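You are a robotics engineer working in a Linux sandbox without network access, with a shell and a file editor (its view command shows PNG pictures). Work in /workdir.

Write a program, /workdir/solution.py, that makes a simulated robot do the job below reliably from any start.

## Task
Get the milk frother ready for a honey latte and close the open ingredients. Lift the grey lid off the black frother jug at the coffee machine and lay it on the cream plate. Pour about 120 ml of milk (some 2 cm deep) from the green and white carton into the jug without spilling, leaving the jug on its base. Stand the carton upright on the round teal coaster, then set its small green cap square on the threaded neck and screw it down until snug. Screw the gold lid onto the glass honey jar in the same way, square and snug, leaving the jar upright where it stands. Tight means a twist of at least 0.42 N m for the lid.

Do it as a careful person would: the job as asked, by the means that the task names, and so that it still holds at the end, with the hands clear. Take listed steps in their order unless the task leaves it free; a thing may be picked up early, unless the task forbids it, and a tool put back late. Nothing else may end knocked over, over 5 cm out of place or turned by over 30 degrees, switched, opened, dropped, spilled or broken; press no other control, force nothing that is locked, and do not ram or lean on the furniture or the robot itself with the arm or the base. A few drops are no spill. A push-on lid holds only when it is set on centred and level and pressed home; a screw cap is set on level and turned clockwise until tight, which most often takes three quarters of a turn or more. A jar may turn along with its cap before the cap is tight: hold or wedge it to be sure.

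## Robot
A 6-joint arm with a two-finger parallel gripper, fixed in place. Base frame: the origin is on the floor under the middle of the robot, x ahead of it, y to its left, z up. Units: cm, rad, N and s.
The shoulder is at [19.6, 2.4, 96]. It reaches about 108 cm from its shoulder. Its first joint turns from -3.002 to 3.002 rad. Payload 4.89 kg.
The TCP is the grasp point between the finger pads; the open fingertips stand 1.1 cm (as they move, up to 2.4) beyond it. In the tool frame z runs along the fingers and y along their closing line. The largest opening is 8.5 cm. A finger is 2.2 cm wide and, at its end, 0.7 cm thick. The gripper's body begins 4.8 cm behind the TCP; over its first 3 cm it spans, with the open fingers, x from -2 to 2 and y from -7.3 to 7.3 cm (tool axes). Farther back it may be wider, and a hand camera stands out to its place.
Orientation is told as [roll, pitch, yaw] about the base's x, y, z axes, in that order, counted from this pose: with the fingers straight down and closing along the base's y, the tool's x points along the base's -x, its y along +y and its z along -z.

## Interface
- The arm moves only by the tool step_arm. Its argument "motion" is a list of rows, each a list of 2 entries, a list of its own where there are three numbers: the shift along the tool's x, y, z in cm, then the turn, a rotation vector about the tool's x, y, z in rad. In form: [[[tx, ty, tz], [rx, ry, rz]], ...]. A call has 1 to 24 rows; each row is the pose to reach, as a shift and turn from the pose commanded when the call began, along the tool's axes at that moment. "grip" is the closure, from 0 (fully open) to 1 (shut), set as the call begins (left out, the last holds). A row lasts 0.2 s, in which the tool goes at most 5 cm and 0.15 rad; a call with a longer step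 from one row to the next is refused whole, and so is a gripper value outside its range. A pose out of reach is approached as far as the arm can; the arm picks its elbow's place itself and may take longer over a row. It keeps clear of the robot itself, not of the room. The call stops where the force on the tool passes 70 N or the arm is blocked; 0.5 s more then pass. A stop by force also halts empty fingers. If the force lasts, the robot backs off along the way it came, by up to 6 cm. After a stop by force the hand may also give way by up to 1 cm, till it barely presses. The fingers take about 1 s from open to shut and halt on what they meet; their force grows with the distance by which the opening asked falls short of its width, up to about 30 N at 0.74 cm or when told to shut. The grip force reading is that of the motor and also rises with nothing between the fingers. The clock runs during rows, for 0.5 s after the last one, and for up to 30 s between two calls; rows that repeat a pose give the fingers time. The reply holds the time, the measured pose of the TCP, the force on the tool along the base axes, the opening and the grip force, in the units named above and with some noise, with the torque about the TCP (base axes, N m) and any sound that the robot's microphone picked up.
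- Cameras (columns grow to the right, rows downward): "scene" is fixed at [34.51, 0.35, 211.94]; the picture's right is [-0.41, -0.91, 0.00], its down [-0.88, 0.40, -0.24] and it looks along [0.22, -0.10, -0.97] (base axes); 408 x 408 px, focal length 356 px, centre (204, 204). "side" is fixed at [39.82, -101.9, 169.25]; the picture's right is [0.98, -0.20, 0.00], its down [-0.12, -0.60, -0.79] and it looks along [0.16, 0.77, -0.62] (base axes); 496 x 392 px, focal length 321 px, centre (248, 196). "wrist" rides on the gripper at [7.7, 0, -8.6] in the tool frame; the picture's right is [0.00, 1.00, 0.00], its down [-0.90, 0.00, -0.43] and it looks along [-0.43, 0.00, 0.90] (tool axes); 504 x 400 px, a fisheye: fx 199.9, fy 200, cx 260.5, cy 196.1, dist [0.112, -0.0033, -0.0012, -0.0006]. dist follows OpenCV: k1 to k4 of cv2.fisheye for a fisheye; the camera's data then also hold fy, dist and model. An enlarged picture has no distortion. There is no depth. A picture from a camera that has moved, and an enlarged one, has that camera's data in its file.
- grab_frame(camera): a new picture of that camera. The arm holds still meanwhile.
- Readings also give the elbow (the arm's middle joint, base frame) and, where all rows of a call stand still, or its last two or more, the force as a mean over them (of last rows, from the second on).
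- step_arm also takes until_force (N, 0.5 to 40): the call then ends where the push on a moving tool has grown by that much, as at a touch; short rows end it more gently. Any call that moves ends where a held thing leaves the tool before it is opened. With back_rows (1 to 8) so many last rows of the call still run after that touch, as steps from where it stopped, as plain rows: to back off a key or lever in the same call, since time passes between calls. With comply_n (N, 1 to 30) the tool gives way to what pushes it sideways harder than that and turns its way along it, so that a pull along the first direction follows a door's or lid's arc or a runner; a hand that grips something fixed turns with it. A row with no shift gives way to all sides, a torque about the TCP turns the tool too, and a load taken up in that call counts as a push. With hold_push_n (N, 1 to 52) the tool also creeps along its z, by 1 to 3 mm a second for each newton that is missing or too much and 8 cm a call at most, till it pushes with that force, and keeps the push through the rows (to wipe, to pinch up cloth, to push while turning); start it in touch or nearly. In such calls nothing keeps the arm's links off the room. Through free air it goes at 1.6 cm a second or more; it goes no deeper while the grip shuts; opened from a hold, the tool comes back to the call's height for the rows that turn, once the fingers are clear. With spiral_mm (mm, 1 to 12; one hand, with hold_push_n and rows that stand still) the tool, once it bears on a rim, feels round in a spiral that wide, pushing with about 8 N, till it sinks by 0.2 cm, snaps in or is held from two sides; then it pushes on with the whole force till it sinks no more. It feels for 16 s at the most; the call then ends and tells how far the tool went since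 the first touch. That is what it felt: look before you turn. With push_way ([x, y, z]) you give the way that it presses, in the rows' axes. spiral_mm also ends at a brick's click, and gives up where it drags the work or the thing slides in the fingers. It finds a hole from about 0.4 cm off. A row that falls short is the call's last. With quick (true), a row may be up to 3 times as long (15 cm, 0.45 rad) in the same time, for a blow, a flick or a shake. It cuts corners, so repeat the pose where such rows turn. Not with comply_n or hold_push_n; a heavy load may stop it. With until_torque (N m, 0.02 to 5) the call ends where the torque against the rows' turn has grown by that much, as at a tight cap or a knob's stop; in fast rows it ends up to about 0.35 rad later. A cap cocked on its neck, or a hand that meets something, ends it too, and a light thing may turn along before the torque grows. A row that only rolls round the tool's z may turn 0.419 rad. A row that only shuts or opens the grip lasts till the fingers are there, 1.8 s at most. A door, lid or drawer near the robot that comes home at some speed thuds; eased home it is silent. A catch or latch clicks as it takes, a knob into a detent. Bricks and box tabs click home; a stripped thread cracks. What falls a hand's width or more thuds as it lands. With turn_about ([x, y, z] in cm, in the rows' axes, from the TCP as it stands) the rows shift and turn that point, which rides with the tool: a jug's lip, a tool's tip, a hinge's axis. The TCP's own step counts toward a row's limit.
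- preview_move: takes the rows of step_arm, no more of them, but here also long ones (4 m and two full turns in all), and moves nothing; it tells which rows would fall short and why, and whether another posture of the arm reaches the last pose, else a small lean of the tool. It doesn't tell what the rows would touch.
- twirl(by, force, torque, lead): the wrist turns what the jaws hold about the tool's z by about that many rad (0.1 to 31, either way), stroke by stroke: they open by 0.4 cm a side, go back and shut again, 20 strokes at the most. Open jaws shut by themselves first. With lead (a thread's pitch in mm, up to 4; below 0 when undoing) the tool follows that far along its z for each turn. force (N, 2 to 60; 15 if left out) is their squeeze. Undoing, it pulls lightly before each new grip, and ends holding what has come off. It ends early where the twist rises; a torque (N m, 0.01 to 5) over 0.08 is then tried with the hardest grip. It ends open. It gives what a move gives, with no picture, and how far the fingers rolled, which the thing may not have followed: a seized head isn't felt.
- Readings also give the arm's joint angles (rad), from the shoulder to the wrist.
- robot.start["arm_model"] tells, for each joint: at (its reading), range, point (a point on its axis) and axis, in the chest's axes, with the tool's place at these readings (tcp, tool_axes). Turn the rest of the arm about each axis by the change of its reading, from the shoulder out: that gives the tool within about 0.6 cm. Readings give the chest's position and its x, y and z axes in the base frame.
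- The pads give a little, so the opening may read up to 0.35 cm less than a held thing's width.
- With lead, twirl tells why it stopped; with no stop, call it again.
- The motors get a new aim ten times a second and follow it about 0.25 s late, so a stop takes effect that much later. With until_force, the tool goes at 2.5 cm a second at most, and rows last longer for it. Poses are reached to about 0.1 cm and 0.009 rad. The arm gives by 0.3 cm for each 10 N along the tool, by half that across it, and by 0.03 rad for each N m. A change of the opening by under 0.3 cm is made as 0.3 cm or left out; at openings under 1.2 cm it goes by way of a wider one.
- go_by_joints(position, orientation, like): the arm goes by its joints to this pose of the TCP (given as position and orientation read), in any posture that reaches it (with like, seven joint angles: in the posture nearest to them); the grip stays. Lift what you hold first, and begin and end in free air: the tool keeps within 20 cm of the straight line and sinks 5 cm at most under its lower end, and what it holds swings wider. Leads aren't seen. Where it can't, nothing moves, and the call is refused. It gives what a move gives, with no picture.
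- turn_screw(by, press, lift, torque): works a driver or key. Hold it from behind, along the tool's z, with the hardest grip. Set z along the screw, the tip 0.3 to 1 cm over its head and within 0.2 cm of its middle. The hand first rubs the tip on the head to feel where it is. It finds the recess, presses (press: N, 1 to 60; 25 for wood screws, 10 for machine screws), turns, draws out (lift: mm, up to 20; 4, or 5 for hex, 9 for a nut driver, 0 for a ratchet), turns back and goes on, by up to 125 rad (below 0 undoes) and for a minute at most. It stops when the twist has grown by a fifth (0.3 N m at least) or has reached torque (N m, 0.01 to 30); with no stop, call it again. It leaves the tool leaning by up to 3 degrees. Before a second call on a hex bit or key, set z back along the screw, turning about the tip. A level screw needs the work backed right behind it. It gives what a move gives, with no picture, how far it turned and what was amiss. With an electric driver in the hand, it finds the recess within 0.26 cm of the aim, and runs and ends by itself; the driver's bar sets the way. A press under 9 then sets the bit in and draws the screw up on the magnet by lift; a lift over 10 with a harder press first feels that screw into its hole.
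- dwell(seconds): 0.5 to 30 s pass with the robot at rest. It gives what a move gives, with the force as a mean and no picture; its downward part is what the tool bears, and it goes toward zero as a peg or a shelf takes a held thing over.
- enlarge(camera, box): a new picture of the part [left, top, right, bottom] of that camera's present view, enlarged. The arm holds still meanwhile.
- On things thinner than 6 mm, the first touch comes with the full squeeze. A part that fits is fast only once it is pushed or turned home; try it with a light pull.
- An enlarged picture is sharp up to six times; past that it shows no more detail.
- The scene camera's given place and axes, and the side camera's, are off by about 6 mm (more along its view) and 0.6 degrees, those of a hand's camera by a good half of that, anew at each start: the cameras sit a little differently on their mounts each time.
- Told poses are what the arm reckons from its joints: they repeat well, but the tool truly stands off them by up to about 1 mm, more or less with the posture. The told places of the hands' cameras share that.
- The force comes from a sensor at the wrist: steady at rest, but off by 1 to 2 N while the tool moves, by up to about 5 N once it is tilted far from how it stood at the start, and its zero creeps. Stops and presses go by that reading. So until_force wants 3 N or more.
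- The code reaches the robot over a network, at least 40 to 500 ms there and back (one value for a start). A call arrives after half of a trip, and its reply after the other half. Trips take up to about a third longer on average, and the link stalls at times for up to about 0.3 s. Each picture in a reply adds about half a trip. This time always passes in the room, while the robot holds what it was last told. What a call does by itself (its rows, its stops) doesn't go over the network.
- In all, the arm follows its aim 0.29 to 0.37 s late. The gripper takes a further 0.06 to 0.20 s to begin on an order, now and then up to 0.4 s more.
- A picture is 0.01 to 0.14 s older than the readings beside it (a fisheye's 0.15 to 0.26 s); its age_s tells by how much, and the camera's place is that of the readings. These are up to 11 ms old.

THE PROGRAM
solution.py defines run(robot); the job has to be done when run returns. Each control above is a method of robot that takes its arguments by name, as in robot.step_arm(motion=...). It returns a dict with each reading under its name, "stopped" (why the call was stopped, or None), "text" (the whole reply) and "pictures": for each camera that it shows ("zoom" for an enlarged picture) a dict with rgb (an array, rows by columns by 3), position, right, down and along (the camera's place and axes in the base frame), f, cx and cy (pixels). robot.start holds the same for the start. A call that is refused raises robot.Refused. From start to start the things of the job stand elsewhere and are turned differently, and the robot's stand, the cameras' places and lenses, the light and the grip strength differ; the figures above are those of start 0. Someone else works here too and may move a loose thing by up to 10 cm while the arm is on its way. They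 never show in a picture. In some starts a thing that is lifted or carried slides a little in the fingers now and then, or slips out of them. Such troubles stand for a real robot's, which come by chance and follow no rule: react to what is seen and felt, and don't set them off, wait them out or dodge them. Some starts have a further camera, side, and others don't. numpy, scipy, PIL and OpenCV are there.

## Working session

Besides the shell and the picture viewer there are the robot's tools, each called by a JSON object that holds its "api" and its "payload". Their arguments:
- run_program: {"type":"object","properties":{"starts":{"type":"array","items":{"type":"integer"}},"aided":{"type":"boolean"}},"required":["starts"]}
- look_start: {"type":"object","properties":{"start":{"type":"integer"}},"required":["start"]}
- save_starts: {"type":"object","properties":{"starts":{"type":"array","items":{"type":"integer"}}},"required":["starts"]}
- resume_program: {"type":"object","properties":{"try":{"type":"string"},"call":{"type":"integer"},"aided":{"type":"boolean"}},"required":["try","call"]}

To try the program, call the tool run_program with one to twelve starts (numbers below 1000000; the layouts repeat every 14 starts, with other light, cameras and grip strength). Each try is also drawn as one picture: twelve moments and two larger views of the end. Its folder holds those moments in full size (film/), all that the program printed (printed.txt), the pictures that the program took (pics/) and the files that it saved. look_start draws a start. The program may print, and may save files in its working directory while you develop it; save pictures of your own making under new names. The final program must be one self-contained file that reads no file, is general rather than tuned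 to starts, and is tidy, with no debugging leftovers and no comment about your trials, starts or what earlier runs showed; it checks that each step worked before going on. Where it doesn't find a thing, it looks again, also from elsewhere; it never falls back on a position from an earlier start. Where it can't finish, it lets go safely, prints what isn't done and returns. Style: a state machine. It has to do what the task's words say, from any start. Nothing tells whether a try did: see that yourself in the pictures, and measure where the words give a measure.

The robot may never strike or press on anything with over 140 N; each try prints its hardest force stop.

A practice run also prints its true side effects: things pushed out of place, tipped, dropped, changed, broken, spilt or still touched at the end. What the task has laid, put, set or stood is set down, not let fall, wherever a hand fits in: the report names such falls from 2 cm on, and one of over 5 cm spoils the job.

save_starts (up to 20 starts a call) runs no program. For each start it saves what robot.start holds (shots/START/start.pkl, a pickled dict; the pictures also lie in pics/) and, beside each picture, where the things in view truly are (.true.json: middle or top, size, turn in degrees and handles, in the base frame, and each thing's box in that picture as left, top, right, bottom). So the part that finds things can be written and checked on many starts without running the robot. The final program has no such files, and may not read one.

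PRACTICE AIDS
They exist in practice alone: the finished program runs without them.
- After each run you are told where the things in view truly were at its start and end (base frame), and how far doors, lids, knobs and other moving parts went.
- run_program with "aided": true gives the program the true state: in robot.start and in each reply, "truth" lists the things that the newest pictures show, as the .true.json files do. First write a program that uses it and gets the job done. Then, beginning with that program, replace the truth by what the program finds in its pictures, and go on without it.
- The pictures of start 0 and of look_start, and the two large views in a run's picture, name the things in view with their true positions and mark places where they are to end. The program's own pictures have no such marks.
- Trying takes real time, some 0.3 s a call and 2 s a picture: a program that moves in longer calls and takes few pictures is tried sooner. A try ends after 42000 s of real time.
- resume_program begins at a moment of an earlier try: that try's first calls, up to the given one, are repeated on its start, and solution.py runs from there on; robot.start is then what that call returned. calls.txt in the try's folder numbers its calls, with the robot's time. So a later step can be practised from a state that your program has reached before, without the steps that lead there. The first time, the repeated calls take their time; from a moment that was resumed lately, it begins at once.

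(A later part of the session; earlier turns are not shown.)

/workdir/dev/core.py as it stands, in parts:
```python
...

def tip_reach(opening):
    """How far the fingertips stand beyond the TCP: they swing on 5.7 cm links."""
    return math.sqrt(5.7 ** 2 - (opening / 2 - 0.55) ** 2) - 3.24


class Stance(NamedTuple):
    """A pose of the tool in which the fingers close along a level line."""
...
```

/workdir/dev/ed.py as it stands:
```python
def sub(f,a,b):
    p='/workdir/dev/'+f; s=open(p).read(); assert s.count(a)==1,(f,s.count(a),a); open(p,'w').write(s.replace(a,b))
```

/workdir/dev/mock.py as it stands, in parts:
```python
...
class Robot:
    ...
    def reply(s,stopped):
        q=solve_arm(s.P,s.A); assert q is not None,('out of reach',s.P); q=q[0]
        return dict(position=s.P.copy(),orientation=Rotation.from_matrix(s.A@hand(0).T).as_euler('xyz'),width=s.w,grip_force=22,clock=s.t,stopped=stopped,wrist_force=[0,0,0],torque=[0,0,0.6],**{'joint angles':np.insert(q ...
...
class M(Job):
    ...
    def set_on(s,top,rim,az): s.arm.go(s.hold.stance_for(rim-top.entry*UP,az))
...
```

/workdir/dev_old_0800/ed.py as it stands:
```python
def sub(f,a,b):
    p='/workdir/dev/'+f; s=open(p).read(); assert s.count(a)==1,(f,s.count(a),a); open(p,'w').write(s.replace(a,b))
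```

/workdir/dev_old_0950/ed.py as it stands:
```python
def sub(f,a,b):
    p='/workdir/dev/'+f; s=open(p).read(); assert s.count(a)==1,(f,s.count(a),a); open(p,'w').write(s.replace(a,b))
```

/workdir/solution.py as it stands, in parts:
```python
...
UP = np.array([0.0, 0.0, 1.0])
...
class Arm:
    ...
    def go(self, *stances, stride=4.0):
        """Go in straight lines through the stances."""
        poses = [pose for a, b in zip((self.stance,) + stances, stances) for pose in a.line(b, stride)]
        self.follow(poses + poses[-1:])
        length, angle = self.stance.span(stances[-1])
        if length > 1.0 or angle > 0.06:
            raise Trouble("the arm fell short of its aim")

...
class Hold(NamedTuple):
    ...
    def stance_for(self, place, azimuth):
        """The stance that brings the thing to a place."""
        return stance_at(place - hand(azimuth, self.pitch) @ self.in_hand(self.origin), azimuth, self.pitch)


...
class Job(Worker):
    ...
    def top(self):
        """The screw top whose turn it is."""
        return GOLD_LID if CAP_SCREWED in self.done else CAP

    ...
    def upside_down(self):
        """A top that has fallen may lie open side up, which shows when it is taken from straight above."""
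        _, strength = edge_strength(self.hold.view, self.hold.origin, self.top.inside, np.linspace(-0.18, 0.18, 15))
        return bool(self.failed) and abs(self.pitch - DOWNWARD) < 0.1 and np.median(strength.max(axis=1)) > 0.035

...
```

```bash
cd /workdir; cat dev/cam.py dev/fit.py dev/milk.py; cat dev/build.sh; sed -n 1,200p dev/mock.py
```

```text
# ---------------------------------------------------------------- pictures

class View:
    """A picture with its camera, whose told place is corrected by `shift`; `part` is the box of an enlarged one."""

    def __init__(self, picture, shift=0.0, part=None):
        self.picture, self.shift, self.part = picture, shift, part
        self.rgb = np.asarray(picture["rgb"], np.float32) / 255
        self.axes = np.array([picture["right"], picture["down"], picture["along"]], float).T
        self.position = np.array(picture["position"], float) + shift
        self.focal = np.array([picture["f"], picture.get("fy", picture["f"])])
        self.centre = np.array([picture["cx"], picture["cy"]])
        self.bend = picture["dist"] if picture.get("model") == "fisheye" else None

    def pixels(self, points):
        local = (np.asarray(points, float) - self.position) @ self.axes
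        if self.bend is None:
            return self.centre + self.focal * local[..., :2] / np.maximum(local[..., 2:], 1e-3)
        off = np.linalg.norm(local[..., :2], axis=-1, keepdims=True) + 1e-9
        angle = np.arctan2(off, local[..., 2:])
        bent = angle * (1 + sum(k * np.minimum(angle, 1.5) ** (2 * n + 2) for n, k in enumerate(self.bend)))
        return self.centre + self.focal * bent * local[..., :2] / off

    def sample(self, points):
        """Colours (0 to 1) seen at a 2-D array of points, and where the picture shows them."""
        where = (self.pixels(points) - 0.5).astype(np.float32)
        u, v = where[..., 0], where[..., 1]
        height, width = self.rgb.shape[:2]
        shown = (u > 1) & (u < width - 2) & (v > 1) & (v < height - 2)
        if self.bend is not None:
            shown &= np.hypot(u - self.centre[0], v - self.centre[1]) < 0.48 * width
        return cv2.remap(self.rgb, u, v, cv2.INTER_LINEAR, borderMode=cv2.BORDER_REPLICATE), shown

    def box(self, middle, radius):
        """The square of the picture that holds a ball."""
        seen = self.pixels(middle + radius * np.vstack([np.eye(3), -np.eye(3)]))
        height, width = self.rgb.shape[:2]
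        half = np.clip(np.ptp(seen, axis=0).max() / 2, 20, height / 2)
        u, v = np.clip(self.pixels(middle), half, [width - half, height - half])
        return [int(u - half), int(v - half), int(u + half), int(v + half)]


class Edge(NamedTuple):
    """A level circle round a thing's axis, across which `cue` falls on the way out."""
    radius: float
    height: float                    # above the thing's reference height
    cue: Callable
    near: float = 0.0                # the arc that shows, in rad from the side next to the camera
    far: float = math.pi
    either: bool = False             # the cue may as well rise

    def spokes(self, view, centre):
        """The ways from the axis to points of the arc."""
        angles = np.linspace(-math.pi, math.pi, 72, endpoint=False) + math.pi / 72
        angles = angles[(abs(angles) >= self.near) & (abs(angles) <= self.far)]
        return np.array([heading(angle) for angle in angles + math.atan2(*(view.position - centre)[1::-1])])


class Fit(NamedTuple):
    centre: np.ndarray
    support: float                   # share of the outline that was seen
    growth: float                    # by what part it looks too large


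def edge_strength(view, centre, edge, offsets):
    """Spokes of an edge's arc, and how sharply the cue falls at each offset along each spoke."""
    spokes = edge.spokes(view, centre)
    rgb, shown = view.sample(centre + edge.height * UP + spokes[:, None] * (edge.radius + offsets)[:, None])
    fall = -ndimage.gaussian_filter1d(edge.cue(rgb), 2.0, axis=1, order=1) * shown
    return spokes, abs(fall) if edge.either else fall


def fit_outline(view, guess, edges, reach):
    """Finds a round thing within `reach` of the guess."""
    centre = np.array(guess, float)
    size = max(edge.radius for edge in edges)
    pixel = np.linalg.norm(view.position - centre) / view.focal[0]
    cell = max(size / 100, pixel / 2)

    span = np.arange(-reach, reach + cell, 2 * cell)
    shifts = np.dstack(np.meshgrid(span, span)).reshape(-1, 2)
    votes = np.zeros(len(shifts))
    for edge in edges:
        offsets = np.arange(-1.5 * reach, 1.5 * reach + cell, cell)
        spokes, strength = edge_strength(view, centre, edge, offsets)
        strength = ndimage.maximum_filter1d(strength / (abs(strength) + 0.02), 5, axis=1)
        along = shifts @ spokes[:, :2].T
        out = along + np.sqrt(np.maximum(edge.radius ** 2 - (shifts ** 2).sum(axis=1)[:, None] + along ** 2, 0))
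        index = np.clip(np.rint((out - edge.radius - offsets[0]) / cell).astype(int), 0, len(offsets) - 1)
        votes += strength[np.arange(len(spokes)), index].sum(axis=1)
    centre[:2] += shifts[votes.argmax()]

    offsets = np.arange(-12, 13) * cell
    for _ in range(3):
        found = [edge_strength(view, centre, edge, offsets) for edge in edges]
        radii = np.hstack([np.full(len(part[0]), edge.radius) for part, edge in zip(found, edges)])
        spokes, strength = np.vstack([part[0] for part in found]), np.vstack([part[1] for part in found])
        strength = np.maximum(strength, 0) * np.exp(-(offsets / (8 * cell)) ** 2)
        crest = np.maximum(strength - 0.7 * strength.max(axis=1, keepdims=True), 0) + 1e-12
        out = crest @ offsets / crest.sum(axis=1)
        clear = strength.max(axis=1) > 0.008
        model = np.c_[spokes[:, :2], radii / size]
        miss = out
        for _ in range(6):
            weight = clear / (1 + (miss / (1.5 * cell)) ** 2)
            weighted = model.T * weight
            fit = np.linalg.solve(weighted @ model + np.diag([0.1, 0.1, 1]), weighted @ out)
            miss = out - model @ fit
        centre[:2] += fit[:2]
    support = np.mean(clear & (abs(miss) < 2 * cell) & (abs(fit[2]) < 6 * cell))
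    return Fit(centre, float(support), fit[2] / size)


def fit_shift(view, guess, edges, way, sideways, upward):
    """How far a round thing stands from the guess, along a level way and upward, within these reaches."""
    ahead, up = np.meshgrid(*(np.arange(-reach, reach + 0.01, 0.025) for reach in (sideways, upward)))
    centres = guess + ahead.reshape(-1, 1, 1) * way + up.reshape(-1, 1, 1) * UP
    score = 0.0
    for edge in edges:
        spokes = edge.spokes(view, guess)
        inner, outer = (edge.cue(view.sample(centres + edge.height * UP + (edge.radius + offset) * spokes)[0])
                        for offset in (-0.035, 0.035))
        fall = abs(inner - outer) if edge.either else inner - outer
        score += (fall / (abs(fall) + 0.08)).sum(axis=1)
    best = ndimage.gaussian_filter(score.reshape(up.shape), 1.0).argmax()
    return np.array([ahead.flat[best], up.flat[best]])


def square_yaw(view, centre, half):
    """Turn of the green, level square round `centre`, within a quarter turn."""
    yaws = np.arange(0, math.pi / 2, 0.01)
    along = np.linspace(-0.8 * half, 0.8 * half, 15)[:, None]
    score = np.zeros(len(yaws))
    for side in range(4):
        out = np.array([heading(yaw + side * math.pi / 2) for yaw in yaws])[:, None]
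        for beyond in (-0.3, -0.15, 0.15, 0.3):
            rgb, _ = view.sample(centre + (half + beyond) * out + along * np.cross(UP, out))
            score -= np.sign(beyond) * ramp(greenness(rgb), 0, 0.3).mean(axis=1)
    return yaws[ndimage.gaussian_filter1d(score, 3, mode="wrap").argmax()]


def face_contrast(view, foot, azimuth, half):
    """How clearly both upright edges of a box show where they should, on the face that looks against `azimuth`."""
    beyond = np.arange(-1.2, 1.21, 0.08)
    middle = foot - half * heading(azimuth) + np.arange(1.0, 20.0, 0.25)[:, None, None] * UP
    contrasts = []
    for side in (-math.pi / 2, math.pi / 2):
        rgb, _ = view.sample(middle + (half + beyond[:, None]) * heading(azimuth + side))
        change = np.linalg.norm(ndimage.gaussian_filter1d(np.log(rgb + 0.05), 1.0, axis=1, order=1), axis=2)
        profile = np.percentile(change, 25, axis=0)
        contrasts.append(profile[abs(beyond) < 0.4].max() / (np.median(profile) + 0.01))
    return min(contrasts)


def markings(view, points):
    """The fine pattern that a picture shows on a grid of points."""
    rgb, shown = view.sample(points)
    light = lightness(rgb)
    return (cv2.GaussianBlur(light, (0, 0), 2.0) - cv2.GaussianBlur(light, (0, 0), 8.0)) * shown


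# ---------------------------------------------------------------- milk

DOSE, LEAST, MOST = 120.0, 100.0, 145.0    # ml
MILK_WEIGHT = 0.0101                 # N for each ml
JUG_BORE, JUG_DEPTH = 4.17, 12.15
CARTON_HALF, CARTON_BODY, CARTON_HEIGHT, SPOUT_BORE = 3.45, 21.8, 23.3, 0.94
CARTON_TARE = 0.3                    # N
FLOW = 0.02                          # ml/s, times the excess (ml that stand over the lip) to the power of 1.5
SPARE, BRISK = 48.0, 140.0           # with less excess the milk dribbles, with more it splashes
HEAD, TAIL = 0.7, 0.8                # s of full flow before tipping forward is told done, and after ordering it back


def retained(tilt):
    """Milk (ml) that stays under the lip of the carton at this tilt."""
    heights = np.linspace(0, CARTON_BODY, 100)
    dry = SPOUT_BORE - (CARTON_HEIGHT - heights) / math.tan(tilt)
    inside = CARTON_HALF - 0.05
    return np.clip(inside - dry, 0, 2 * inside).mean() * CARTON_BODY * 2 * inside


def tilt_for(volume):
    tilts = np.radians(np.arange(45.0, 100.0, 0.25))
    return float(np.interp(-volume, [-retained(tilt) for tilt in tilts], tilts))


class Stream:
    """The milk that leaves the carton, worked out for a range of fillings; the falling weight tells the right one."""

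    def __init__(self, filling):
        self.fillings = filling + np.arange(-110.0, 111.0)
        self.doubts = ((self.fillings - filling) / 28.0) ** 2
        self.poured = np.zeros(len(self.fillings))
        self.totals = []             # for each weighing at the present tilt: ml weighed plus ml poured
        self.kept, self.clock = math.inf, 0.0

    @property
    def misfits(self):
        return self.doubts + (len(self.totals) * np.var(self.totals, axis=0) / 3.0 ** 2 if self.totals else 0.0)

    @property
    def filling(self):
        return self.fillings[self.misfits.argmin()]

    @property
    def volume(self):
        return self.poured[self.misfits.argmin()]

    @property
    def excess(self):
        return self.filling - self.volume - self.kept

    def run_until(self, clock):
        excess = np.maximum(self.fillings - self.poured - self.kept, 1e-9)
        self.poured += excess - (excess ** -0.5 + FLOW * (clock - self.clock) / 2) ** -2
        self.clock = clock

    def tip(self, tilt, clock):
        """The sensor's error changes with each move, so the weighings begin anew."""
        self.run_until(clock)
        self.doubts, self.totals, self.kept = self.misfits, [], retained(tilt)

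    def weigh(self, weight, clock):
        self.run_until(clock)
        self.totals.append(weight / MILK_WEIGHT + self.poured)

    def time_of(self, volume):
        """When this much will have been poured."""
        now, then = np.maximum([self.excess, self.excess + self.volume - volume], 20.0)
        return self.clock + 2 * (then ** -0.5 - now ** -0.5) / FLOW


def milk_in_jug(view, rim):
    """Milk (ml) in the jug, from where its surface meets the far wall."""
    depths = np.arange(6.0, JUG_DEPTH + 1.0, 0.03)
    away = math.atan2(*(rim - view.position)[1::-1])
    spokes = np.array([heading(away + angle) for angle in np.linspace(-0.5, 0.5, 41)])
    rgb, _ = view.sample(rim + JUG_BORE * spokes[:, None] - depths[:, None] * UP)
    change = abs(ndimage.gaussian_filter1d(lightness(rgb), 2.5, axis=1, order=1))
    depth = depths[(change / (change + 0.01)).mean(axis=0).argmax()]
    return math.pi * JUG_BORE ** 2 * max(JUG_DEPTH - depth, 0.0)


cd /workdir/dev; cat core.py cam.py vis.py fit.py things.py milk.py skills.py job.py > ../solution.py
for f in "$@"; do cat $f.py >> ../solution.py; done
cd ..; python -c "import solution" && wc -l solution.py
# kinematic mock: checks that planning works for all layouts, yaws and displaced things
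import sys,time,pickle,io,contextlib; sys.path.insert(0,'/workdir')
import solution as S
from solution import *
L=pickle.load(open('/workdir/dev/layouts.pkl','rb'))
class Refused(Exception): pass
class Robot:
    Refused=Refused
    def __init__(s):
        s.P=np.array([26.05,-36.98,137.78]); s.A=hand(0); s.w=OPEN; s.t=0; s.start=s.reply(None); s.q6=-1.4; s.want=None
    def reply(s,stopped):
        q=solve_arm(s.P,s.A); assert q is not None,('out of reach',s.P); q=q[0]
        return dict(position=s.P.copy(),orientation=Rotation.from_matrix(s.A@hand(0).T).as_euler('xyz'),width=s.w,grip_force=22,clock=s.t,stopped=stopped,wrist_force=[0,0,0],torque=[0,0,0.6],**{'joint angles':np.insert(q,2,0),'mean force':[0,0,0]})
    def step_arm(s,motion,grip=None,**k):
        assert 1<=len(motion)<=24,len(motion); P,A=s.P,s.A; lp,lA=P,A
        for t,r in motion:
            p,a=P+A@t,A@turn(r)
            assert np.linalg.norm(p-lp)<5 and Rotation.from_matrix(lA.T@a).magnitude()<0.15,('step',np.linalg.norm(p-lp),Rotation.from_matrix(lA.T@a).magnitude()); lp,lA=p,a
            q=solve_arm(p,a); assert q is not None,('reach',p)
            if np.any(q[0]<JOINT_LOW-.04) or np.any(q[0]>JOINT_HIGH+.06): print('   joint limit',np.round(q[0],2),JOB.state)
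            if JOB.free and JOB.state not in('pour',):
                r=JOB.obstacles().room([(p,a)]); JOB.least=min(JOB.least,r) if r>-90 else JOB.least
        s.P,s.A=lp,lA; s.t+=0.2*len(motion)+0.8
        if 'hold_push_n' in k: s.P=P
        if grip is not None: s.w=OPEN*(1-grip)
        return s.reply(None)
class FakeEyes:
    def __init__(s,arm): pass
    def view(s,*a): return None
    def zoom(s,*a): return type('V',(),{'picture':None})
    def calibrate(s,shots,neck,e): return neck
S.Eyes=FakeEyes; S.GIVE=0
S.face_contrast=lambda *a: 9; S.milk_in_jug=lambda *a:120.; S.square_yaw=lambda *a: JOB.yaw
S.fit_outline=lambda v,g,*a: Fit(g,1,0)
class M(Job):
    free=False; least=99; state=''
    def travel(s,goal):
        s.free=True
        try: Job.travel(s,goal)
        finally: s.free=False
    def search(s,name,views): return s.true[name].copy()
    def spot(s,name): return True
    def confirm(s,name): return s.places[name]
    def take_hold(s,name,width): s.arm.robot.w=s.arm.opening=width; s.hold=Hold(name,width,s.arm.stance,s.places[name].copy(),None)
    def holding(s): return True
    def squeeze_carton(s): pass
    def track_carton(s): s.in_carton=s.fill; s.hold=s.hold._replace(drop=s.drop,lean=-0.03*s.drop); return True
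    def track_top(s,t): return True
    def meter(s,st,t,w): s.arm.follow(s.tip(t,tilt_for(s.in_carton-230),0.1)); s.in_jug=120.; return 6
    def descend(s,st): s.arm.go(st)
    def set_down(s,place,az):
        s.arm.go(s.hold.stance_for(place,az)); s.release(); s.back_off()
    def set_on(s,top,rim,az): s.arm.go(s.hold.stance_for(rim-top.entry*UP,az))
    def turn_down(s,top,push,start,end):
        if start-end<5: s.notes.append('short stroke '+top.name)
        s.arm.go(s.arm.stance._replace(azimuth=max(end,start-4.7))); return True
    def tighten_gold_lid(s):
        feel=s.arm.feel; s.arm.feel=lambda sh,*a:(feel(sh*.6,*a),True)[1]; return Job.tighten_gold_lid(s)
def trial(k,seed,moved):
    global JOB
    rng=np.random.default_rng(seed); l=L[k]; JOB=j=M(Robot()); j.notes=[]
    j.true={n:at(l[m],KINDS[n].floor+KINDS[n].depth) for n,m in {'carton':'carton','jar':'jar','gold lid':'gold','cap':'cap','plate':'plate','coaster':'coaster','jug lid':'jug'}.items()}
    j.yaw=math.radians(l['yaw'])%(math.pi/2); j.fill=rng.uniform(600,840); j.drop=rng.choice([0,0,1.5,2.4]); what=''
    if moved:
        for _ in range(99):
            n=rng.choice(LOOSE); p=j.true[n]+rng.uniform(4,10)*heading(rng.uniform(0,6.3))
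            if all(gap(p,q)>KINDS[n].radius+KINDS[m].radius+2 for m,q in j.true.items() if m!=n) and p[0]>j.true['jug lid'][0]-38+KINDS[n].radius and p[1]<j.true['jug lid'][1]-8-KINDS[n].radius and p[1]>-68 and p[0]<j.true['jug lid'][0]+30-KINDS[n].radius: j.true[n]=p; what='%s>%.0f,%.0f'%(n,*p[:2]); break
        j.yaw=rng.uniform(0,math.pi/2)
    out=io.StringIO(); t=time.time()
    with contextlib.redirect_stdout(out):
        try: j.run()
        except AssertionError as e: print('ASSERT',e)
    lines=list(dict.fromkeys(out.getvalue().splitlines()))
    if not moved or lines[:-1] or 'Done' not in lines[-1] or j.notes or j.least<0.3: print(k,seed,what,'t %.0f cpu %.1f least %.1f'%(j.arm.clock,time.time()-t,j.least),j.notes,' | '.join(x[:60] for x in lines[:3]),flush=True)
if __name__=='__main__':
    for seed in range(int(sys.argv[1]),int(sys.argv[2])):
        for k in sorted(L): trial(k,seed*100+k,seed>0)
```

```bash
cd /workdir/dev; python3 - <<'E'
from ed import sub
sub('mock.py',"def set_on(s,top,rim,az): s.arm.go(s.hold.stance_for(rim-top.entry*UP,az))","def set_on(s,top,rim,az): s.arm.go(s.hold.stance_for(rim-top.entry*UP,az)); return True\n    def upside_down(s): return False")
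sub('mock.py',"s.start=s.reply(None);","s.start=s.reply(None);")
E
python3 - <<'E'
import ast,re,collections
src=open('/workdir/solution.py').read(); t=ast.parse(src)
words=collections.Counter(re.findall(r'[A-Za-z_]\w*',src))
for n in ast.walk(t):
    if isinstance(n,(ast.FunctionDef,ast.ClassDef)) and words[n.name]<2: print('unused',n.name)
    if isinstance(n,ast.Name) and isinstance(n.ctx,ast.Store) and words[n.id]<2: print('unused var',n.id,n.lineno)
    if isinstance(n,ast.AnnAssign) and words[n.target.id]<2: print('unused field',n.target.id)
    if isinstance(n,ast.arg) and words[n.arg]<2: print('unused arg',n.arg)
for n in ast.walk(t):
    if isinstance(n,ast.FunctionDef):
        used={x.id for x in ast.walk(n) if isinstance(x,ast.Name) and isinstance(x.ctx,ast.Load)}
        for a in n.args.args:
            if a.arg not in used and a.arg!='self': print('arg',n.name,a.arg)
        for x in ast.walk(n):
            if isinstance(x,ast.Name) and isinstance(x.ctx,ast.Store) and x.id not in used and x.id!='_': print('local',n.name,x.id)
E
nproc; timeout 500 python3 mock.py 0 1 2>&1 | tail -16
```

```text
unused tip_reach
2
0 0  t 283 cpu 1.7 least 2.0 [] Done. The jug holds 120 ml, and the gold lid took 0.60 N m.
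1 1  t 279 cpu 1.7 least 2.0 [] Done. The jug holds 120 ml, and the gold lid took 0.60 N m.
2 2  t 282 cpu 1.7 least 2.0 [] Done. The jug holds 120 ml, and the gold lid took 0.60 N m.
3 3  t 278 cpu 1.9 least 2.0 [] Done. The jug holds 120 ml, and the gold lid took 0.60 N m.
4 4  t 279 cpu 1.7 least 2.0 [] Done. The jug holds 120 ml, and the gold lid took 0.60 N m.
5 5  t 275 cpu 1.9 least 2.0 [] Done. The jug holds 120 ml, and the gold lid took 0.60 N m.
6 6  t 284 cpu 1.8 least 2.0 [] Done. The jug holds 120 ml, and the gold lid took 0.60 N m.
7 7  t 277 cpu 1.8 least 1.9 [] Done. The jug holds 120 ml, and the gold lid took 0.60 N m.
8 8  t 284 cpu 1.7 least 2.0 [] Done. The jug holds 120 ml, and the gold lid took 0.60 N m.
9 9  t 285 cpu 1.9 least 2.0 [] Done. The jug holds 120 ml, and the gold lid took 0.60 N m.
10 10  t 284 cpu 1.8 least 2.0 [] Done. The jug holds 120 ml, and the gold lid took 0.60 N m.
11 11  t 286 cpu 1.7 least 2.0 [] Done. The jug holds 120 ml, and the gold lid took 0.60 N m.
12 12  t 285 cpu 1.6 least 2.0 [] Done. The jug holds 120 ml, and the gold lid took 0.60 N m.
13 13  t 292 cpu 1.7 least 2.0 [] Done. The jug holds 120 ml, and the gold lid took 0.60 N m.
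```

```bash
cd /workdir/dev; python3 - <<'E'
from ed import sub
sub('core.py','''def tip_reach(opening):
    """How far the fingertips stand beyond the TCP: they swing on 5.7 cm links."""
    return math.sqrt(5.7 ** 2 - (opening / 2 - 0.55) ** 2) - 3.24


''','')
E
cd ..; sh dev/build.sh; cd dev; (timeout 540 python3 mock.py 1 6 > m1.txt 2>&1 & timeout 540 python3 mock.py 6 11 > m2.txt 2>&1; wait); cat m1.txt m2.txt | cut -c1-260
```

```text
1616 solution.py
5 205 jar>69,10 t 280 cpu 1.8 least 2.0 ['short stroke gold lid'] Done. The jug holds 120 ml, and the gold lid took 0.60 N m.
9 309 jar>68,3 t 270 cpu 1.7 least 2.0 ['short stroke gold lid'] Done. The jug holds 120 ml, and the gold lid took 0.60 N m.
8 508 jar>79,3 t 279 cpu 1.6 least 2.0 ['short stroke gold lid'] Done. The jug holds 120 ml, and the gold lid took 0.60 N m.
9 509 jar>66,7 t 272 cpu 1.8 least 1.2 ['short stroke gold lid'] Done. The jug holds 120 ml, and the gold lid took 0.60 N m.
2 702 jar>87,-9 t 278 cpu 1.6 least 2.0 ['short stroke gold lid'] Done. The jug holds 120 ml, and the gold lid took 0.60 N m.
8 908 coaster>52,-67 t 293 cpu 1.9 least 2.5 [] screw_top: there is no room for the hand | Not done: screw the cap onto the carton; screw the gold lid 
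```

{"api": "run_program", "payload": {"starts": [91,92,93,94,95,96,97,98,99,100,101,102]}}

```text
start 91: the program ran to its end; ended at 426 s after 206 calls; force stops 0; side effects: none; picture: runs/036_start91/film.png
truly, at the start (base frame, cm): frother lid middle [77.0, 24.2, 118.0], turned 0.0 degrees; side plate middle [89.9, -33.6, 92.6], turned 52.0 degrees; milk carton middle [46.3, -10.9, 103.1], turned -126.0 degrees; frother jug middle [77.0, 24.2, 110.5], turned 0.0 degrees; coaster middle [47.4, -41.3, 91.9], turned 168.0 degrees; preserve jar middle [62.9, -19.6, 96.4], turned -128.0 degrees
truly, at the end (base frame, cm): frother lid middle [90.0, -33.4, 93.8], turned -51.0 degrees; side plate middle [89.9, -33.6, 92.6], turned 53.0 degrees; milk carton middle [47.4, -40.9, 103.9], turned 130.0 degrees; frother jug middle [77.0, 24.2, 110.5], turned 0.0 degrees; coaster middle [47.4, -41.3, 91.9], turned 167.0 degrees; preserve jar middle [62.9, -19.5, 96.4], turned -133.0 degrees; lid middle [47.4, -40.9, 115.4], turned 17.0 degrees; lid middle [62.9, -19.5, 100.9], turned -56.0 degrees
truly, parts that move: coffee machine lid turns from 0 (shut) to 80 (open) degrees: -0 at the start, -0 to -0 on the way, -0 at the end; cup size dial turns from -50 (shut) to 50 (open) degrees: -0 at the start, -0 to -0 on the way, 0 at the end; wash program dial turns from -90 (shut) to 45 (open) degrees: -90 at the start, -90 to -90 on the way, -90 at the end; pod drawer slides from 0 (shut) to 240 (open) mm: 0.1 at the start, 0.1 to 0.2 on the way, 0.2 at the end; frother button slides from 0 (shut) to 2 (open) mm: -0 at the start, -0 to -0 on the way, -0 at the end; dishwasher start button slides from 0 (shut) to 2 (open) mm: -0 at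 the start, -0 to -0 on the way, -0 at the end; dishwasher cancel button slides from 0 (shut) to 2 (open) mm: -0 at the start, -0 to -0 on the way, -0 at the end; coffee corner top drawer slides from 0 (shut) to 420 (open) mm: 0 at the start, 0 to 0 on the way, 0 at the end
Done. The jug holds 119 ml, and the gold lid took 0.52 N m.

start 92: the program ran to its end; ended at 458 s after 222 calls; force stops 0; side effects: none; picture: runs/036_start92/film.png
truly, at the start (base frame, cm): frother lid middle [72.0, 19.2, 118.0], turned 0.0 degrees; side plate middle [85.5, -33.0, 92.6], turned 153.0 degrees; milk carton middle [48.0, -16.3, 103.1], turned -110.0 degrees; frother jug middle [72.0, 19.2, 110.5], turned 0.0 degrees; coaster middle [45.6, -60.1, 91.9], turned 172.0 degrees; preserve jar middle [73.9, -4.8, 96.4], turned 107.0 degrees
truly, at the end (base frame, cm): frother lid middle [85.5, -33.2, 93.8], turned -29.0 degrees; side plate middle [85.5, -33.0, 92.6], turned 153.0 degrees; milk carton middle [45.4, -59.9, 103.9], turned 119.0 degrees; frother jug middle [72.0, 19.2, 110.5], turned 0.0 degrees; coaster middle [45.6, -60.1, 91.9], turned 172.0 degrees; preserve jar middle [73.8, -4.8, 96.4], turned 99.0 degrees; lid middle [73.8, -4.8, 100.9], turned -42.0 degrees
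truly, parts that move: coffee machine lid turns from 0 (shut) to 80 (open) degrees: -0 at the start, -0 to -0 on the way, -0 at the end; brew button slides from 0 (shut) to 2 (open) mm: -0 at the start, -0 to -0 on the way, -0 at the end; cup size dial turns from -50 (shut) to 50 (open) degrees: -0 at the start, -0 to -0 on the way, 0 at the end; pod drawer slides from 0 (shut) to 240 (open) mm: 0.1 at the start, 0.1 to 0.1 on the way, 0.1 at the end; wash program dial turns from -90 (shut) to 45 (open) degrees: -90 at the start, -90 to -90 on the way, -90 at the end; frother button slides from 0 (shut) to 2 (open) mm: -0 at the start, -0 to -0 on the way, -0 at the end; dishwasher cancel button slides from 0 (shut) to 2 (open) mm: -0 at the start, -0 to -0 on the way, -0 at the end; coffee corner top drawer slides from 0 (shut) to 420 (open) mm: 0 at the start, 0 to 0 on the way, 0 at the end
Done. The jug holds 117 ml, and the gold lid took 0.55 N m.

start 93: the program ran to its end; ended at 367 s after 200 calls; force stops 0; side effects: none; picture: runs/036_start93/film.png
truly, at the start (base frame, cm): frother lid middle [72.0, 19.2, 118.0], turned 0.0 degrees; side plate middle [85.0, -38.1, 92.6], turned 43.0 degrees; milk carton middle [58.3, -15.9, 103.1], turned -106.0 degrees; frother jug middle [72.0, 19.2, 110.5], turned 0.0 degrees; coaster middle [45.3, -41.8, 91.9], turned -23.0 degrees; preserve jar middle [61.9, 3.4, 96.4], turned 85.0 degrees
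truly, at the end (base frame, cm): frother lid middle [84.9, -38.1, 93.8], turned -44.0 degrees; side plate middle [85.0, -38.1, 92.6], turned 43.0 degrees; milk carton middle [45.3, -41.4, 103.9], turned -139.0 degrees; frother jug middle [72.0, 19.2, 110.5], turned 0.0 degrees; coaster middle [45.3, -41.8, 91.9], turned -23.0 degrees; preserve jar middle [61.8, 3.3, 96.4], turned 78.0 degrees; lid middle [45.3, -41.4, 115.4], turned 82.0 degrees; lid middle [61.8, 3.3, 100.9], turned -74.0 degrees
truly, parts that move: coffee machine lid turns from 0 (shut) to 80 (open) degrees: -0 at the start, -0 to -0 on the way, -0 at the end; frother button slides from 0 (shut) to 2 (open) mm: -0 at the start, -0 to -0 on the way, -0 at the end; brew button slides from 0 (shut) to 2 (open) mm: -0 at the start, -0 to -0 on the way, -0 at the end; cup size dial turns from -50 (shut) to 50 (open) degrees: -0 at the start, -0 to -0 on the way, 0 at the end; wash program dial turns from -90 (shut) to 45 (open) degrees: -90 at the start, -90 to -90 on the way, -90 at the end; coffee corner top drawer slides from 0 (shut) to 420 (open) mm: 0 at the start, 0 to 0 on the way, 0 at the end; pod drawer slides from 0 (shut) to 240 (open) mm: 0.1 at the start, 0.1 to 0.1 on the way, 0.1 at the end
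Done. The jug holds 120 ml, and the gold lid took 0.56 N m.

start 94: the program ran to its end; ended at 414 s after 205 calls; force stops 0; side effects: none; picture: runs/036_start94/film.png
truly, at the start (base frame, cm): frother lid middle [67.0, 19.2, 118.0], turned 0.0 degrees; side plate middle [69.3, -34.2, 92.6], turned 16.0 degrees; milk carton middle [38.5, -21.4, 103.1], turned 18.0 degrees; frother jug middle [67.0, 19.2, 110.5], turned 0.0 degrees; coaster middle [37.5, -58.7, 91.9], turned -6.0 degrees; preserve jar middle [79.0, -16.4, 96.4], turned 94.0 degrees; coffee machine lid middle [68.1, 32.8, 128.4], turned to -0.0 degrees (shut 0.0, open 80.0)
truly, at the end (base frame, cm): frother lid middle [69.0, -34.2, 93.8], turned -15.0 degrees; side plate middle [69.3, -34.2, 92.6], turned 16.0 degrees; milk carton middle [37.8, -57.9, 103.9], turned 25.0 degrees; frother jug middle [67.0, 19.2, 110.5], turned 0.0 degrees; coaster middle [37.5, -58.7, 91.9], turned -6.0 degrees; preserve jar middle [79.0, -16.4, 96.4], turned 88.0 degrees
truly, parts that move: coffee machine lid turns from 0 (shut) to 80 (open) degrees: -0 at the start, -0 to -0 on the way, -0 at the end; brew button slides from 0 (shut) to 2 (open) mm: -0 at the start, -0 to -0 on the way, -0 at the end; cup size dial turns from -50 (shut) to 50 (open) degrees: -0 at the start, -0 to -0 on the way, 0 at the end; pod drawer slides from 0 (shut) to 240 (open) mm: 0.1 at the start, 0.1 to 0.1 on the way, 0.1 at the end; wash program dial turns from -90 (shut) to 45 (open) degrees: -90 at the start, -90 to -90 on the way, -90 at the end; frother button slides from 0 (shut) to 2 (open) mm: -0 at the start, -0 to -0 on the way, -0 at the end; coffee corner top drawer slides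 from 0 (shut) to 420 (open) mm: 0 at the start, 0 to 0 on the way, 0 at the end
Done. The jug holds 115 ml, and the gold lid took 0.57 N m.

start 95: the program ran to its end; ended at 433 s after 213 calls; force stops 0; side effects: none; picture: runs/036_start95/film.png
truly, at the start (base frame, cm): frother lid middle [72.0, 24.2, 118.0], turned 0.0 degrees; side plate middle [84.9, -35.7, 92.6], turned -30.0 degrees; milk carton middle [77.6, -16.6, 103.1], turned -127.0 degrees; frother jug middle [72.0, 24.2, 110.5], turned 0.0 degrees; coaster middle [52.4, -44.1, 91.9], turned 154.0 degrees; preserve jar middle [61.7, 1.9, 96.4], turned 35.0 degrees; coffee machine lid middle [73.1, 37.8, 128.4], turned to -0.0 degrees (shut 0.0, open 80.0)
truly, at the end (base frame, cm): frother lid middle [84.8, -35.7, 93.8], turned -56.0 degrees; side plate middle [84.9, -35.7, 92.6], turned -30.0 degrees; milk carton middle [52.1, -44.0, 103.9], turned 134.0 degrees; frother jug middle [72.0, 24.2, 110.5], turned 0.0 degrees; coaster middle [52.4, -44.1, 91.9], turned 153.0 degrees; preserve jar middle [61.7, 1.9, 96.4], turned 34.0 degrees; lid middle [52.1, -44.0, 115.4], turned -37.0 degrees; lid middle [61.7, 1.9, 100.9], turned -108.0 degrees
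truly, parts that move: coffee machine lid turns from 0 (shut) to 80 (open) degrees: -0 at the start, -0 to -0 on the way, -0 at the end; brew button slides from 0 (shut) to 2 (open) mm: -0 at the start, -0 to -0 on the way, -0 at the end; cup size dial turns from -50 (shut) to 50 (open) degrees: -0 at the start, -0 to -0 on the way, 0 at the end; pod drawer slides from 0 (shut) to 240 (open) mm: 0.1 at the start, 0.1 to 0.2 on the way, 0.2 at the end; frother button slides from 0 (shut) to 2 (open) mm: -0 at the start, -0 to -0 on the way, -0 at the end; wash program dial turns from -90 (shut) to 45 (open) degrees: -90 at the start, -90 to -90 on the way, -90 at the end; dishwasher start button slides from 0 (shut) to 2 (open) mm: -0 at the start, -0 to -0 on the way, -0 at the end; dishwasher cancel button slides from 0 (shut) to 2 (open) mm: -0 at the start, -0 to -0 on the way, -0 at the end
Done. The jug holds 124 ml, and the gold lid took 0.48 N m.

start 96: the program ran to its end; ended at 445 s after 204 calls; force stops 0; side effects: none; picture: runs/036_start96/film.png
truly, at the start (base frame, cm): frother lid middle [67.0, 19.2, 118.0], turned 0.0 degrees; side plate middle [69.1, -47.2, 92.6], turned 14.0 degrees; milk carton middle [56.2, 3.9, 103.1], turned -34.0 degrees; frother jug middle [67.0, 19.2, 110.5], turned 0.0 degrees; coaster middle [37.0, -48.4, 91.9], turned -122.0 degrees; preserve jar middle [76.6, -9.7, 96.4], turned -156.0 degrees
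truly, at the end (base frame, cm): frother lid middle [69.0, -47.1, 93.8], turned -65.0 degrees; side plate middle [69.1, -47.2, 92.6], turned 14.0 degrees; milk carton middle [37.1, -48.4, 103.9], turned -152.0 degrees; frother jug middle [67.0, 19.2, 110.5], turned 0.0 degrees; coaster middle [37.0, -48.4, 91.9], turned -123.0 degrees; preserve jar middle [76.6, -9.7, 96.4], turned -161.0 degrees; lid middle [37.1, -48.4, 115.4], turned -42.0 degrees; lid middle [76.6, -9.7, 100.9], turned -41.0 degrees
truly, parts that move: coffee machine lid turns from 0 (shut) to 80 (open) degrees: -0 at the start, -0 to -0 on the way, -0 at the end; brew button slides from 0 (shut) to 2 (open) mm: -0 at the start, -0 to -0 on the way, -0 at the end; cup size dial turns from -50 (shut) to 50 (open) degrees: -0 at the start, -0 to -0 on the way, 0 at the end; pod drawer slides from 0 (shut) to 240 (open) mm: 0.1 at the start, 0.1 to 0.2 on the way, 0.2 at the end; frother button slides from 0 (shut) to 2 (open) mm: -0 at the start, -0 to -0 on the way, -0 at the end; coffee corner top drawer slides from 0 (shut) to 420 (open) mm: 0 at the start, 0 to 0 on the way, 0 at the end
Done. The jug holds 119 ml, and the gold lid took 0.52 N m.

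start 97: the program ran to its end; ended at 400 s after 207 calls; force stops 0; side effects: none; picture: runs/036_start97/film.png
truly, at the start (base frame, cm): frother lid middle [72.0, 19.2, 118.0], turned 0.0 degrees; side plate middle [77.9, -44.8, 92.6], turned 44.0 degrees; milk carton middle [39.3, -31.3, 103.1], turned 3.0 degrees; frother jug middle [72.0, 19.2, 110.5], turned 0.0 degrees; coaster middle [43.8, -59.2, 91.9], turned -53.0 degrees; preserve jar middle [59.6, -7.8, 96.4], turned -144.0 degrees
truly, at the end (base frame, cm): frother lid middle [77.9, -44.9, 93.8], turned -140.0 degrees; side plate middle [77.9, -44.8, 92.6], turned 44.0 degrees; milk carton middle [43.6, -59.2, 103.9], turned 118.0 degrees; frother jug middle [72.0, 19.2, 110.5], turned 0.0 degrees; coaster middle [43.8, -59.2, 91.9], turned -53.0 degrees; preserve jar middle [59.4, -7.8, 96.4], turned -148.0 degrees; lid middle [59.4, -7.8, 100.9], turned -37.0 degrees
truly, parts that move: coffee machine lid turns from 0 (shut) to 80 (open) degrees: -0 at the start, -0 to -0 on the way, -0 at the end; brew button slides from 0 (shut) to 2 (open) mm: -0 at the start, -0 to -0 on the way, -0 at the end; cup size dial turns from -50 (shut) to 50 (open) degrees: -0 at the start, -0 to -0 on the way, 0 at the end; pod drawer slides from 0 (shut) to 240 (open) mm: 0.1 at the start, 0.1 to 0.2 on the way, 0.2 at the end; wash program dial turns from -90 (shut) to 45 (open) degrees: -90 at the start, -90 to -90 on the way, -90 at the end; frother button slides from 0 (shut) to 2 (open) mm: -0 at the start, -0 to -0 on the way, -0 at the end; dishwasher cancel button slides from 0 (shut) to 2 (open) mm: -0 at the start, -0 to -0 on the way, -0 at the end
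Done. The jug holds 119 ml, and the gold lid took 0.58 N m.

start 98: the program ran to its end; ended at 446 s after 205 calls; force stops 0; side effects: none; picture: runs/036_start98/film.png
truly, at the start (base frame, cm): frother lid middle [72.0, 19.2, 118.0], turned 0.0 degrees; side plate middle [82.9, -35.3, 92.6], turned 76.0 degrees; milk carton middle [56.1, -22.1, 103.1], turned 87.0 degrees; frother jug middle [72.0, 19.2, 110.5], turned 0.0 degrees; coaster middle [44.7, -56.6, 91.9], turned 118.0 degrees; preserve jar middle [80.0, -14.9, 96.4], turned -137.0 degrees; flower pitcher middle [52.9, 35.2, 164.8], turned -25.0 degrees; coffee machine lid middle [73.1, 32.8, 128.4], turned to -0.0 degrees (shut 0.0, open 80.0)
truly, at the end (base frame, cm): frother lid middle [83.0, -35.2, 93.8], turned -8.0 degrees; side plate middle [82.9, -35.3, 92.6], turned 76.0 degrees; milk carton middle [44.5, -56.6, 103.9], turned 26.0 degrees; frother jug middle [72.0, 19.2, 110.5], turned 0.0 degrees; coaster middle [44.7, -56.6, 91.9], turned 117.0 degrees; preserve jar middle [79.9, -14.8, 96.4], turned -143.0 degrees; lid middle [44.5, -56.6, 115.4], turned -54.0 degrees
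truly, parts that move: coffee machine lid turns from 0 (shut) to 80 (open) degrees: -0 at the start, -0 to -0 on the way, -0 at the end; brew button slides from 0 (shut) to 2 (open) mm: -0 at the start, -0 to -0 on the way, -0 at the end; cup size dial turns from -50 (shut) to 50 (open) degrees: -0 at the start, -0 to -0 on the way, 0 at the end; pod drawer slides from 0 (shut) to 240 (open) mm: 0.1 at the start, 0.1 to 0.1 on the way, 0.1 at the end; wash program dial turns from -90 (shut) to 45 (open) degrees: -90 at the start, -90 to -90 on the way, -90 at the end; frother button slides from 0 (shut) to 2 (open) mm: -0 at the start, -0 to -0 on the way, -0 at the end; dishwasher cancel button slides from 0 (shut) to 2 (open) mm: -0 at the start, -0 to -0 on the way, -0 at the end; dishwasher start button slides from 0 (shut) to 2 (open) mm: -0 at the start, -0 to -0 on the way, -0 at the end
Done. The jug holds 120 ml, and the gold lid took 0.55 N m.

start 99: the program ran to its end; ended at 422 s after 205 calls; force stops 0; side effects: none; picture: runs/036_start99/film.png
truly, at the start (base frame, cm): frother lid middle [72.0, 19.2, 118.0], turned 0.0 degrees; side plate middle [88.0, -35.2, 92.6], turned 109.0 degrees; milk carton middle [51.4, -15.5, 103.1], turned 113.0 degrees; frother jug middle [72.0, 19.2, 110.5], turned 0.0 degrees; coaster middle [43.3, -44.0, 91.9], turned 111.0 degrees; preserve jar middle [70.2, -13.4, 96.4], turned -123.0 degrees; flower pitcher middle [52.9, 35.2, 164.8], turned -25.0 degrees
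truly, at the end (base frame, cm): frother lid middle [88.0, -35.2, 93.8], turned -44.0 degrees; side plate middle [88.0, -35.2, 92.6], turned 109.0 degrees; milk carton middle [43.3, -43.9, 103.9], turned 37.0 degrees; frother jug middle [72.0, 19.2, 110.5], turned 0.0 degrees; coaster middle [43.3, -44.0, 91.9], turned 110.0 degrees; preserve jar middle [70.0, -13.5, 96.4], turned -128.0 degrees; lid middle [43.3, -43.9, 115.4], turned -60.0 degrees; lid middle [70.0, -13.5, 100.9], turned -46.0 degrees
truly, parts that move: coffee machine lid turns from 0 (shut) to 80 (open) degrees: -0 at the start, -0 to -0 on the way, -0 at the end; brew button slides from 0 (shut) to 2 (open) mm: -0 at the start, -0 to -0 on the way, -0 at the end; cup size dial turns from -50 (shut) to 50 (open) degrees: -0 at the start, -0 to -0 on the way, 0 at the end; pod drawer slides from 0 (shut) to 240 (open) mm: 0.1 at the start, 0.1 to 0.1 on the way, 0.1 at the end; frother button slides from 0 (shut) to 2 (open) mm: -0 at the start, -0 to -0 on the way, -0 at the end; coffee corner top drawer slides from 0 (shut) to 420 (open) mm: 0 at the start, 0 to 0 on the way, 0 at the end
Done. The jug holds 123 ml, and the gold lid took 0.55 N m.

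start 100: the program ran to its end; ended at 367 s after 214 calls; force stops 0; side effects: none; picture: runs/036_start100/film.png
truly, at the start (base frame, cm): frother lid middle [67.0, 19.2, 118.0], turned 0.0 degrees; side plate middle [71.5, -45.6, 92.6], turned 20.0 degrees; milk carton middle [57.6, -25.4, 103.1], turned -173.0 degrees; frother jug middle [67.0, 19.2, 110.5], turned 0.0 degrees; coaster middle [40.9, -55.6, 91.9], turned 88.0 degrees; preserve jar middle [81.8, -3.4, 96.4], turned -148.0 degrees; flower pitcher middle [47.9, 35.2, 164.8], turned -25.0 degrees; coffee machine lid middle [68.1, 32.8, 128.4], turned to -0.0 degrees (shut 0.0, open 80.0)
truly, at the end (base frame, cm): frother lid middle [71.3, -45.6, 93.8], turned -33.0 degrees; side plate middle [71.5, -45.6, 92.6], turned 20.0 degrees; milk carton middle [41.0, -55.1, 103.9], turned 119.0 degrees; frother jug middle [67.0, 19.2, 110.5], turned 0.0 degrees; coaster middle [40.9, -55.6, 91.9], turned 88.0 degrees; preserve jar middle [81.8, -3.4, 96.4], turned -154.0 degrees; lid middle [41.0, -55.1, 115.4], turned -41.0 degrees
truly, parts that move: coffee machine lid turns from 0 (shut) to 80 (open) degrees: -0 at the start, -0 to -0 on the way, -0 at the end; brew button slides from 0 (shut) to 2 (open) mm: -0 at the start, -0 to -0 on the way, -0 at the end; cup size dial turns from -50 (shut) to 50 (open) degrees: -0 at the start, -0 to -0 on the way, 0 at the end; pod drawer slides from 0 (shut) to 240 (open) mm: 0.1 at the start, 0.1 to 0.2 on the way, 0.2 at the end; frother button slides from 0 (shut) to 2 (open) mm: -0 at the start, -0 to -0 on the way, -0 at the end; coffee corner top drawer slides from 0 (shut) to 420 (open) mm: 0 at the start, 0 to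 0 on the way, 0 at the end
Done. The jug holds 121 ml, and the gold lid took 0.58 N m.

start 101: the program ran to its end; ended at 341 s after 208 calls; force stops 0; side effects: none; picture: runs/036_start101/film.png
truly, at the start (base frame, cm): frother lid middle [72.0, 24.2, 118.0], turned 0.0 degrees; side plate middle [80.3, -29.2, 92.6], turned -160.0 degrees; milk carton middle [43.2, -9.0, 103.1], turned -120.0 degrees; frother jug middle [72.0, 24.2, 110.5], turned 0.0 degrees; coaster middle [49.1, -39.4, 91.9], turned 167.0 degrees; preserve jar middle [65.2, -8.7, 96.4], turned 15.0 degrees; flower pitcher middle [52.9, 40.2, 164.8], turned -25.0 degrees; coffee machine lid middle [73.1, 37.8, 128.4], turned to -0.0 degrees (shut 0.0, open 80.0)
truly, at the end (base frame, cm): frother lid middle [80.2, -29.2, 93.8], turned -51.0 degrees; side plate middle [80.3, -29.2, 92.6], turned -159.0 degrees; milk carton middle [48.8, -39.4, 103.9], turned 136.0 degrees; frother jug middle [72.0, 24.2, 110.5], turned 0.0 degrees; coaster middle [49.1, -39.4, 91.9], turned 167.0 degrees; preserve jar middle [65.1, -8.7, 96.4], turned 6.0 degrees; lid middle [48.8, -39.4, 115.4], turned -4.0 degrees; lid middle [65.1, -8.7, 100.9], turned -58.0 degrees
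truly, parts that move: coffee machine lid turns from 0 (shut) to 80 (open) degrees: -0 at the start, -0 to -0 on the way, -0 at the end; frother button slides from 0 (shut) to 2 (open) mm: -0 at the start, -0 to -0 on the way, -0 at the end; brew button slides from 0 (shut) to 2 (open) mm: -0 at the start, -0 to -0 on the way, -0 at the end; cup size dial turns from -50 (shut) to 50 (open) degrees: -0 at the start, -0 to -0 on the way, 0 at the end; wash program dial turns from -90 (shut) to 45 (open) degrees: -90 at the start, -90 to -90 on the way, -90 at the end; dishwasher start button slides from 0 (shut) to 2 (open) mm: -0 at the start, -0 to -0 on the way, -0 at the end; coffee corner top drawer slides from 0 (shut) to 420 (open) mm: 0 at the start, 0 to 0 on the way, 0 at the end; pod drawer slides from 0 (shut) to 240 (open) mm: 0.2 at the start, 0.2 to 0.2 on the way, 0.2 at the end
Done. The jug holds 111 ml, and the gold lid took 0.55 N m.

start 102: the program ran to its end; ended at 454 s after 255 calls; force stops 0; side effects: none; picture: runs/036_start102/film.png
truly, at the start (base frame, cm): frother lid middle [72.0, 14.2, 118.0], turned 0.0 degrees; side plate middle [89.5, -40.9, 92.6], turned -176.0 degrees; milk carton middle [73.5, -9.4, 103.1], turned -4.0 degrees; frother jug middle [72.0, 14.2, 110.5], turned 0.0 degrees; coaster middle [46.3, -53.3, 91.9], turned 105.0 degrees; preserve jar middle [84.7, -15.1, 96.4], turned -86.0 degrees; flower pitcher middle [52.9, 30.2, 164.8], turned -25.0 degrees; coffee machine lid middle [73.1, 27.8, 128.4], turned to -0.0 degrees (shut 0.0, open 80.0); coffee machine plug middle [68.5, 36.7, 123.5], turned 0.0 degrees
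truly, at the end (base frame, cm): frother lid middle [89.3, -40.8, 93.8], turned -58.0 degrees; side plate middle [89.5, -40.9, 92.6], turned -176.0 degrees; milk carton middle [46.1, -53.4, 103.9], turned -57.0 degrees; frother jug middle [72.0, 14.2, 110.5], turned 0.0 degrees; coaster middle [46.3, -53.3, 91.9], turned 104.0 degrees; preserve jar middle [84.7, -15.1, 96.4], turned -91.0 degrees; lid middle [46.1, -53.4, 115.4], turned -36.0 degrees
truly, parts that move: coffee machine lid turns from 0 (shut) to 80 (open) degrees: -0 at the start, -0 to -0 on the way, -0 at the end; brew button slides from 0 (shut) to 2 (open) mm: -0 at the start, -0 to -0 on the way, -0 at the end; cup size dial turns from -50 (shut) to 50 (open) degrees: -0 at the start, -0 to -0 on the way, 0 at the end; pod drawer slides from 0 (shut) to 240 (open) mm: 0.1 at the start, 0.1 to 0.2 on the way, 0.2 at the end; coffee corner top drawer slides from 0 (shut) to 420 (open) mm: 0 at the start, 0 to 0 on the way, 0 at the end; frother button slides from 0 (shut) to 2 (open) mm: -0 at the start, -0 to -0 on the way, -0 at the end; wash program dial turns from -90 (shut) to 45 (open) degrees: -90 at the start, -90 to -90 on the way, -90 at the end; dishwasher start button slides from 0 (shut) to 2 (open) mm: -0 at the start, -0 to -0 on the way, -0 at the end
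Done. The jug holds 111 ml, and the gold lid took 0.56 N m.
```

```bash
cd /workdir; cp solution.py good_036.py; cmp solution.py runs/036_start91/solution.py && echo same; for s in $(seq 91 102); do echo "$s: $(tr '\n' '|' < runs/036_start$s/printed.txt | cut -c1-250)"; done; ls runs/036_start91 runs/036_start91/film; ls runs/036_start91/pics | wc -l; cat dev/tile.py
```

```text
same
91: Done. The jug holds 119 ml, and the gold lid took 0.52 N m.|
92: Done. The jug holds 117 ml, and the gold lid took 0.55 N m.|
93: Done. The jug holds 120 ml, and the gold lid took 0.56 N m.|
94: Done. The jug holds 115 ml, and the gold lid took 0.57 N m.|
95: Done. The jug holds 124 ml, and the gold lid took 0.48 N m.|
96: Done. The jug holds 119 ml, and the gold lid took 0.52 N m.|
97: Done. The jug holds 119 ml, and the gold lid took 0.58 N m.|
98: Done. The jug holds 120 ml, and the gold lid took 0.55 N m.|
99: Done. The jug holds 123 ml, and the gold lid took 0.55 N m.|
100: Done. The jug holds 121 ml, and the gold lid took 0.58 N m.|
101: Done. The jug holds 111 ml, and the gold lid took 0.55 N m.|
102: Done. The jug holds 111 ml, and the gold lid took 0.56 N m.|
runs/036_start91:
calls.txt
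film
film.png
pics
printed.txt
solution.py

runs/036_start91/film:
00_0s.png
01_28s.png
02_48s.png
03_75s.png
04_99s.png
05_126s.png
06_151s.png
07_188s.png
08_235s.png
09_294s.png
10_347s.png
11_426s.png
126
import cv2,numpy as np,sys
# usage: tile.py cols size files...
cols=int(sys.argv[1]); S=int(sys.argv[2]); ims=[]
for f in sys.argv[3:]:
    im=cv2.imread(f)
    if im is None: continue
    k=S/max(im.shape[:2]); im=cv2.resize(im,None,fx=k,fy=k,interpolation=cv2.INTER_AREA if k<1 else cv2.INTER_CUBIC)
    c=np.zeros((S,S,3),np.uint8); c[:im.shape[0],:im.shape[1]]=im[:S,:S]
    p=f.split('/'); cv2.putText(c,(p[-3][:14]+' ' if len(p)>2 else '')+p[-1][:-4],(3,14),0,0.45,(0,0,255),1); ims.append(c)
while len(ims)%cols: ims.append(np.zeros_like(ims[0]))
cv2.imwrite('/workdir/dev/m.png',np.vstack([np.hstack(ims[i:i+cols]) for i in range(0,len(ims),cols)]))
```

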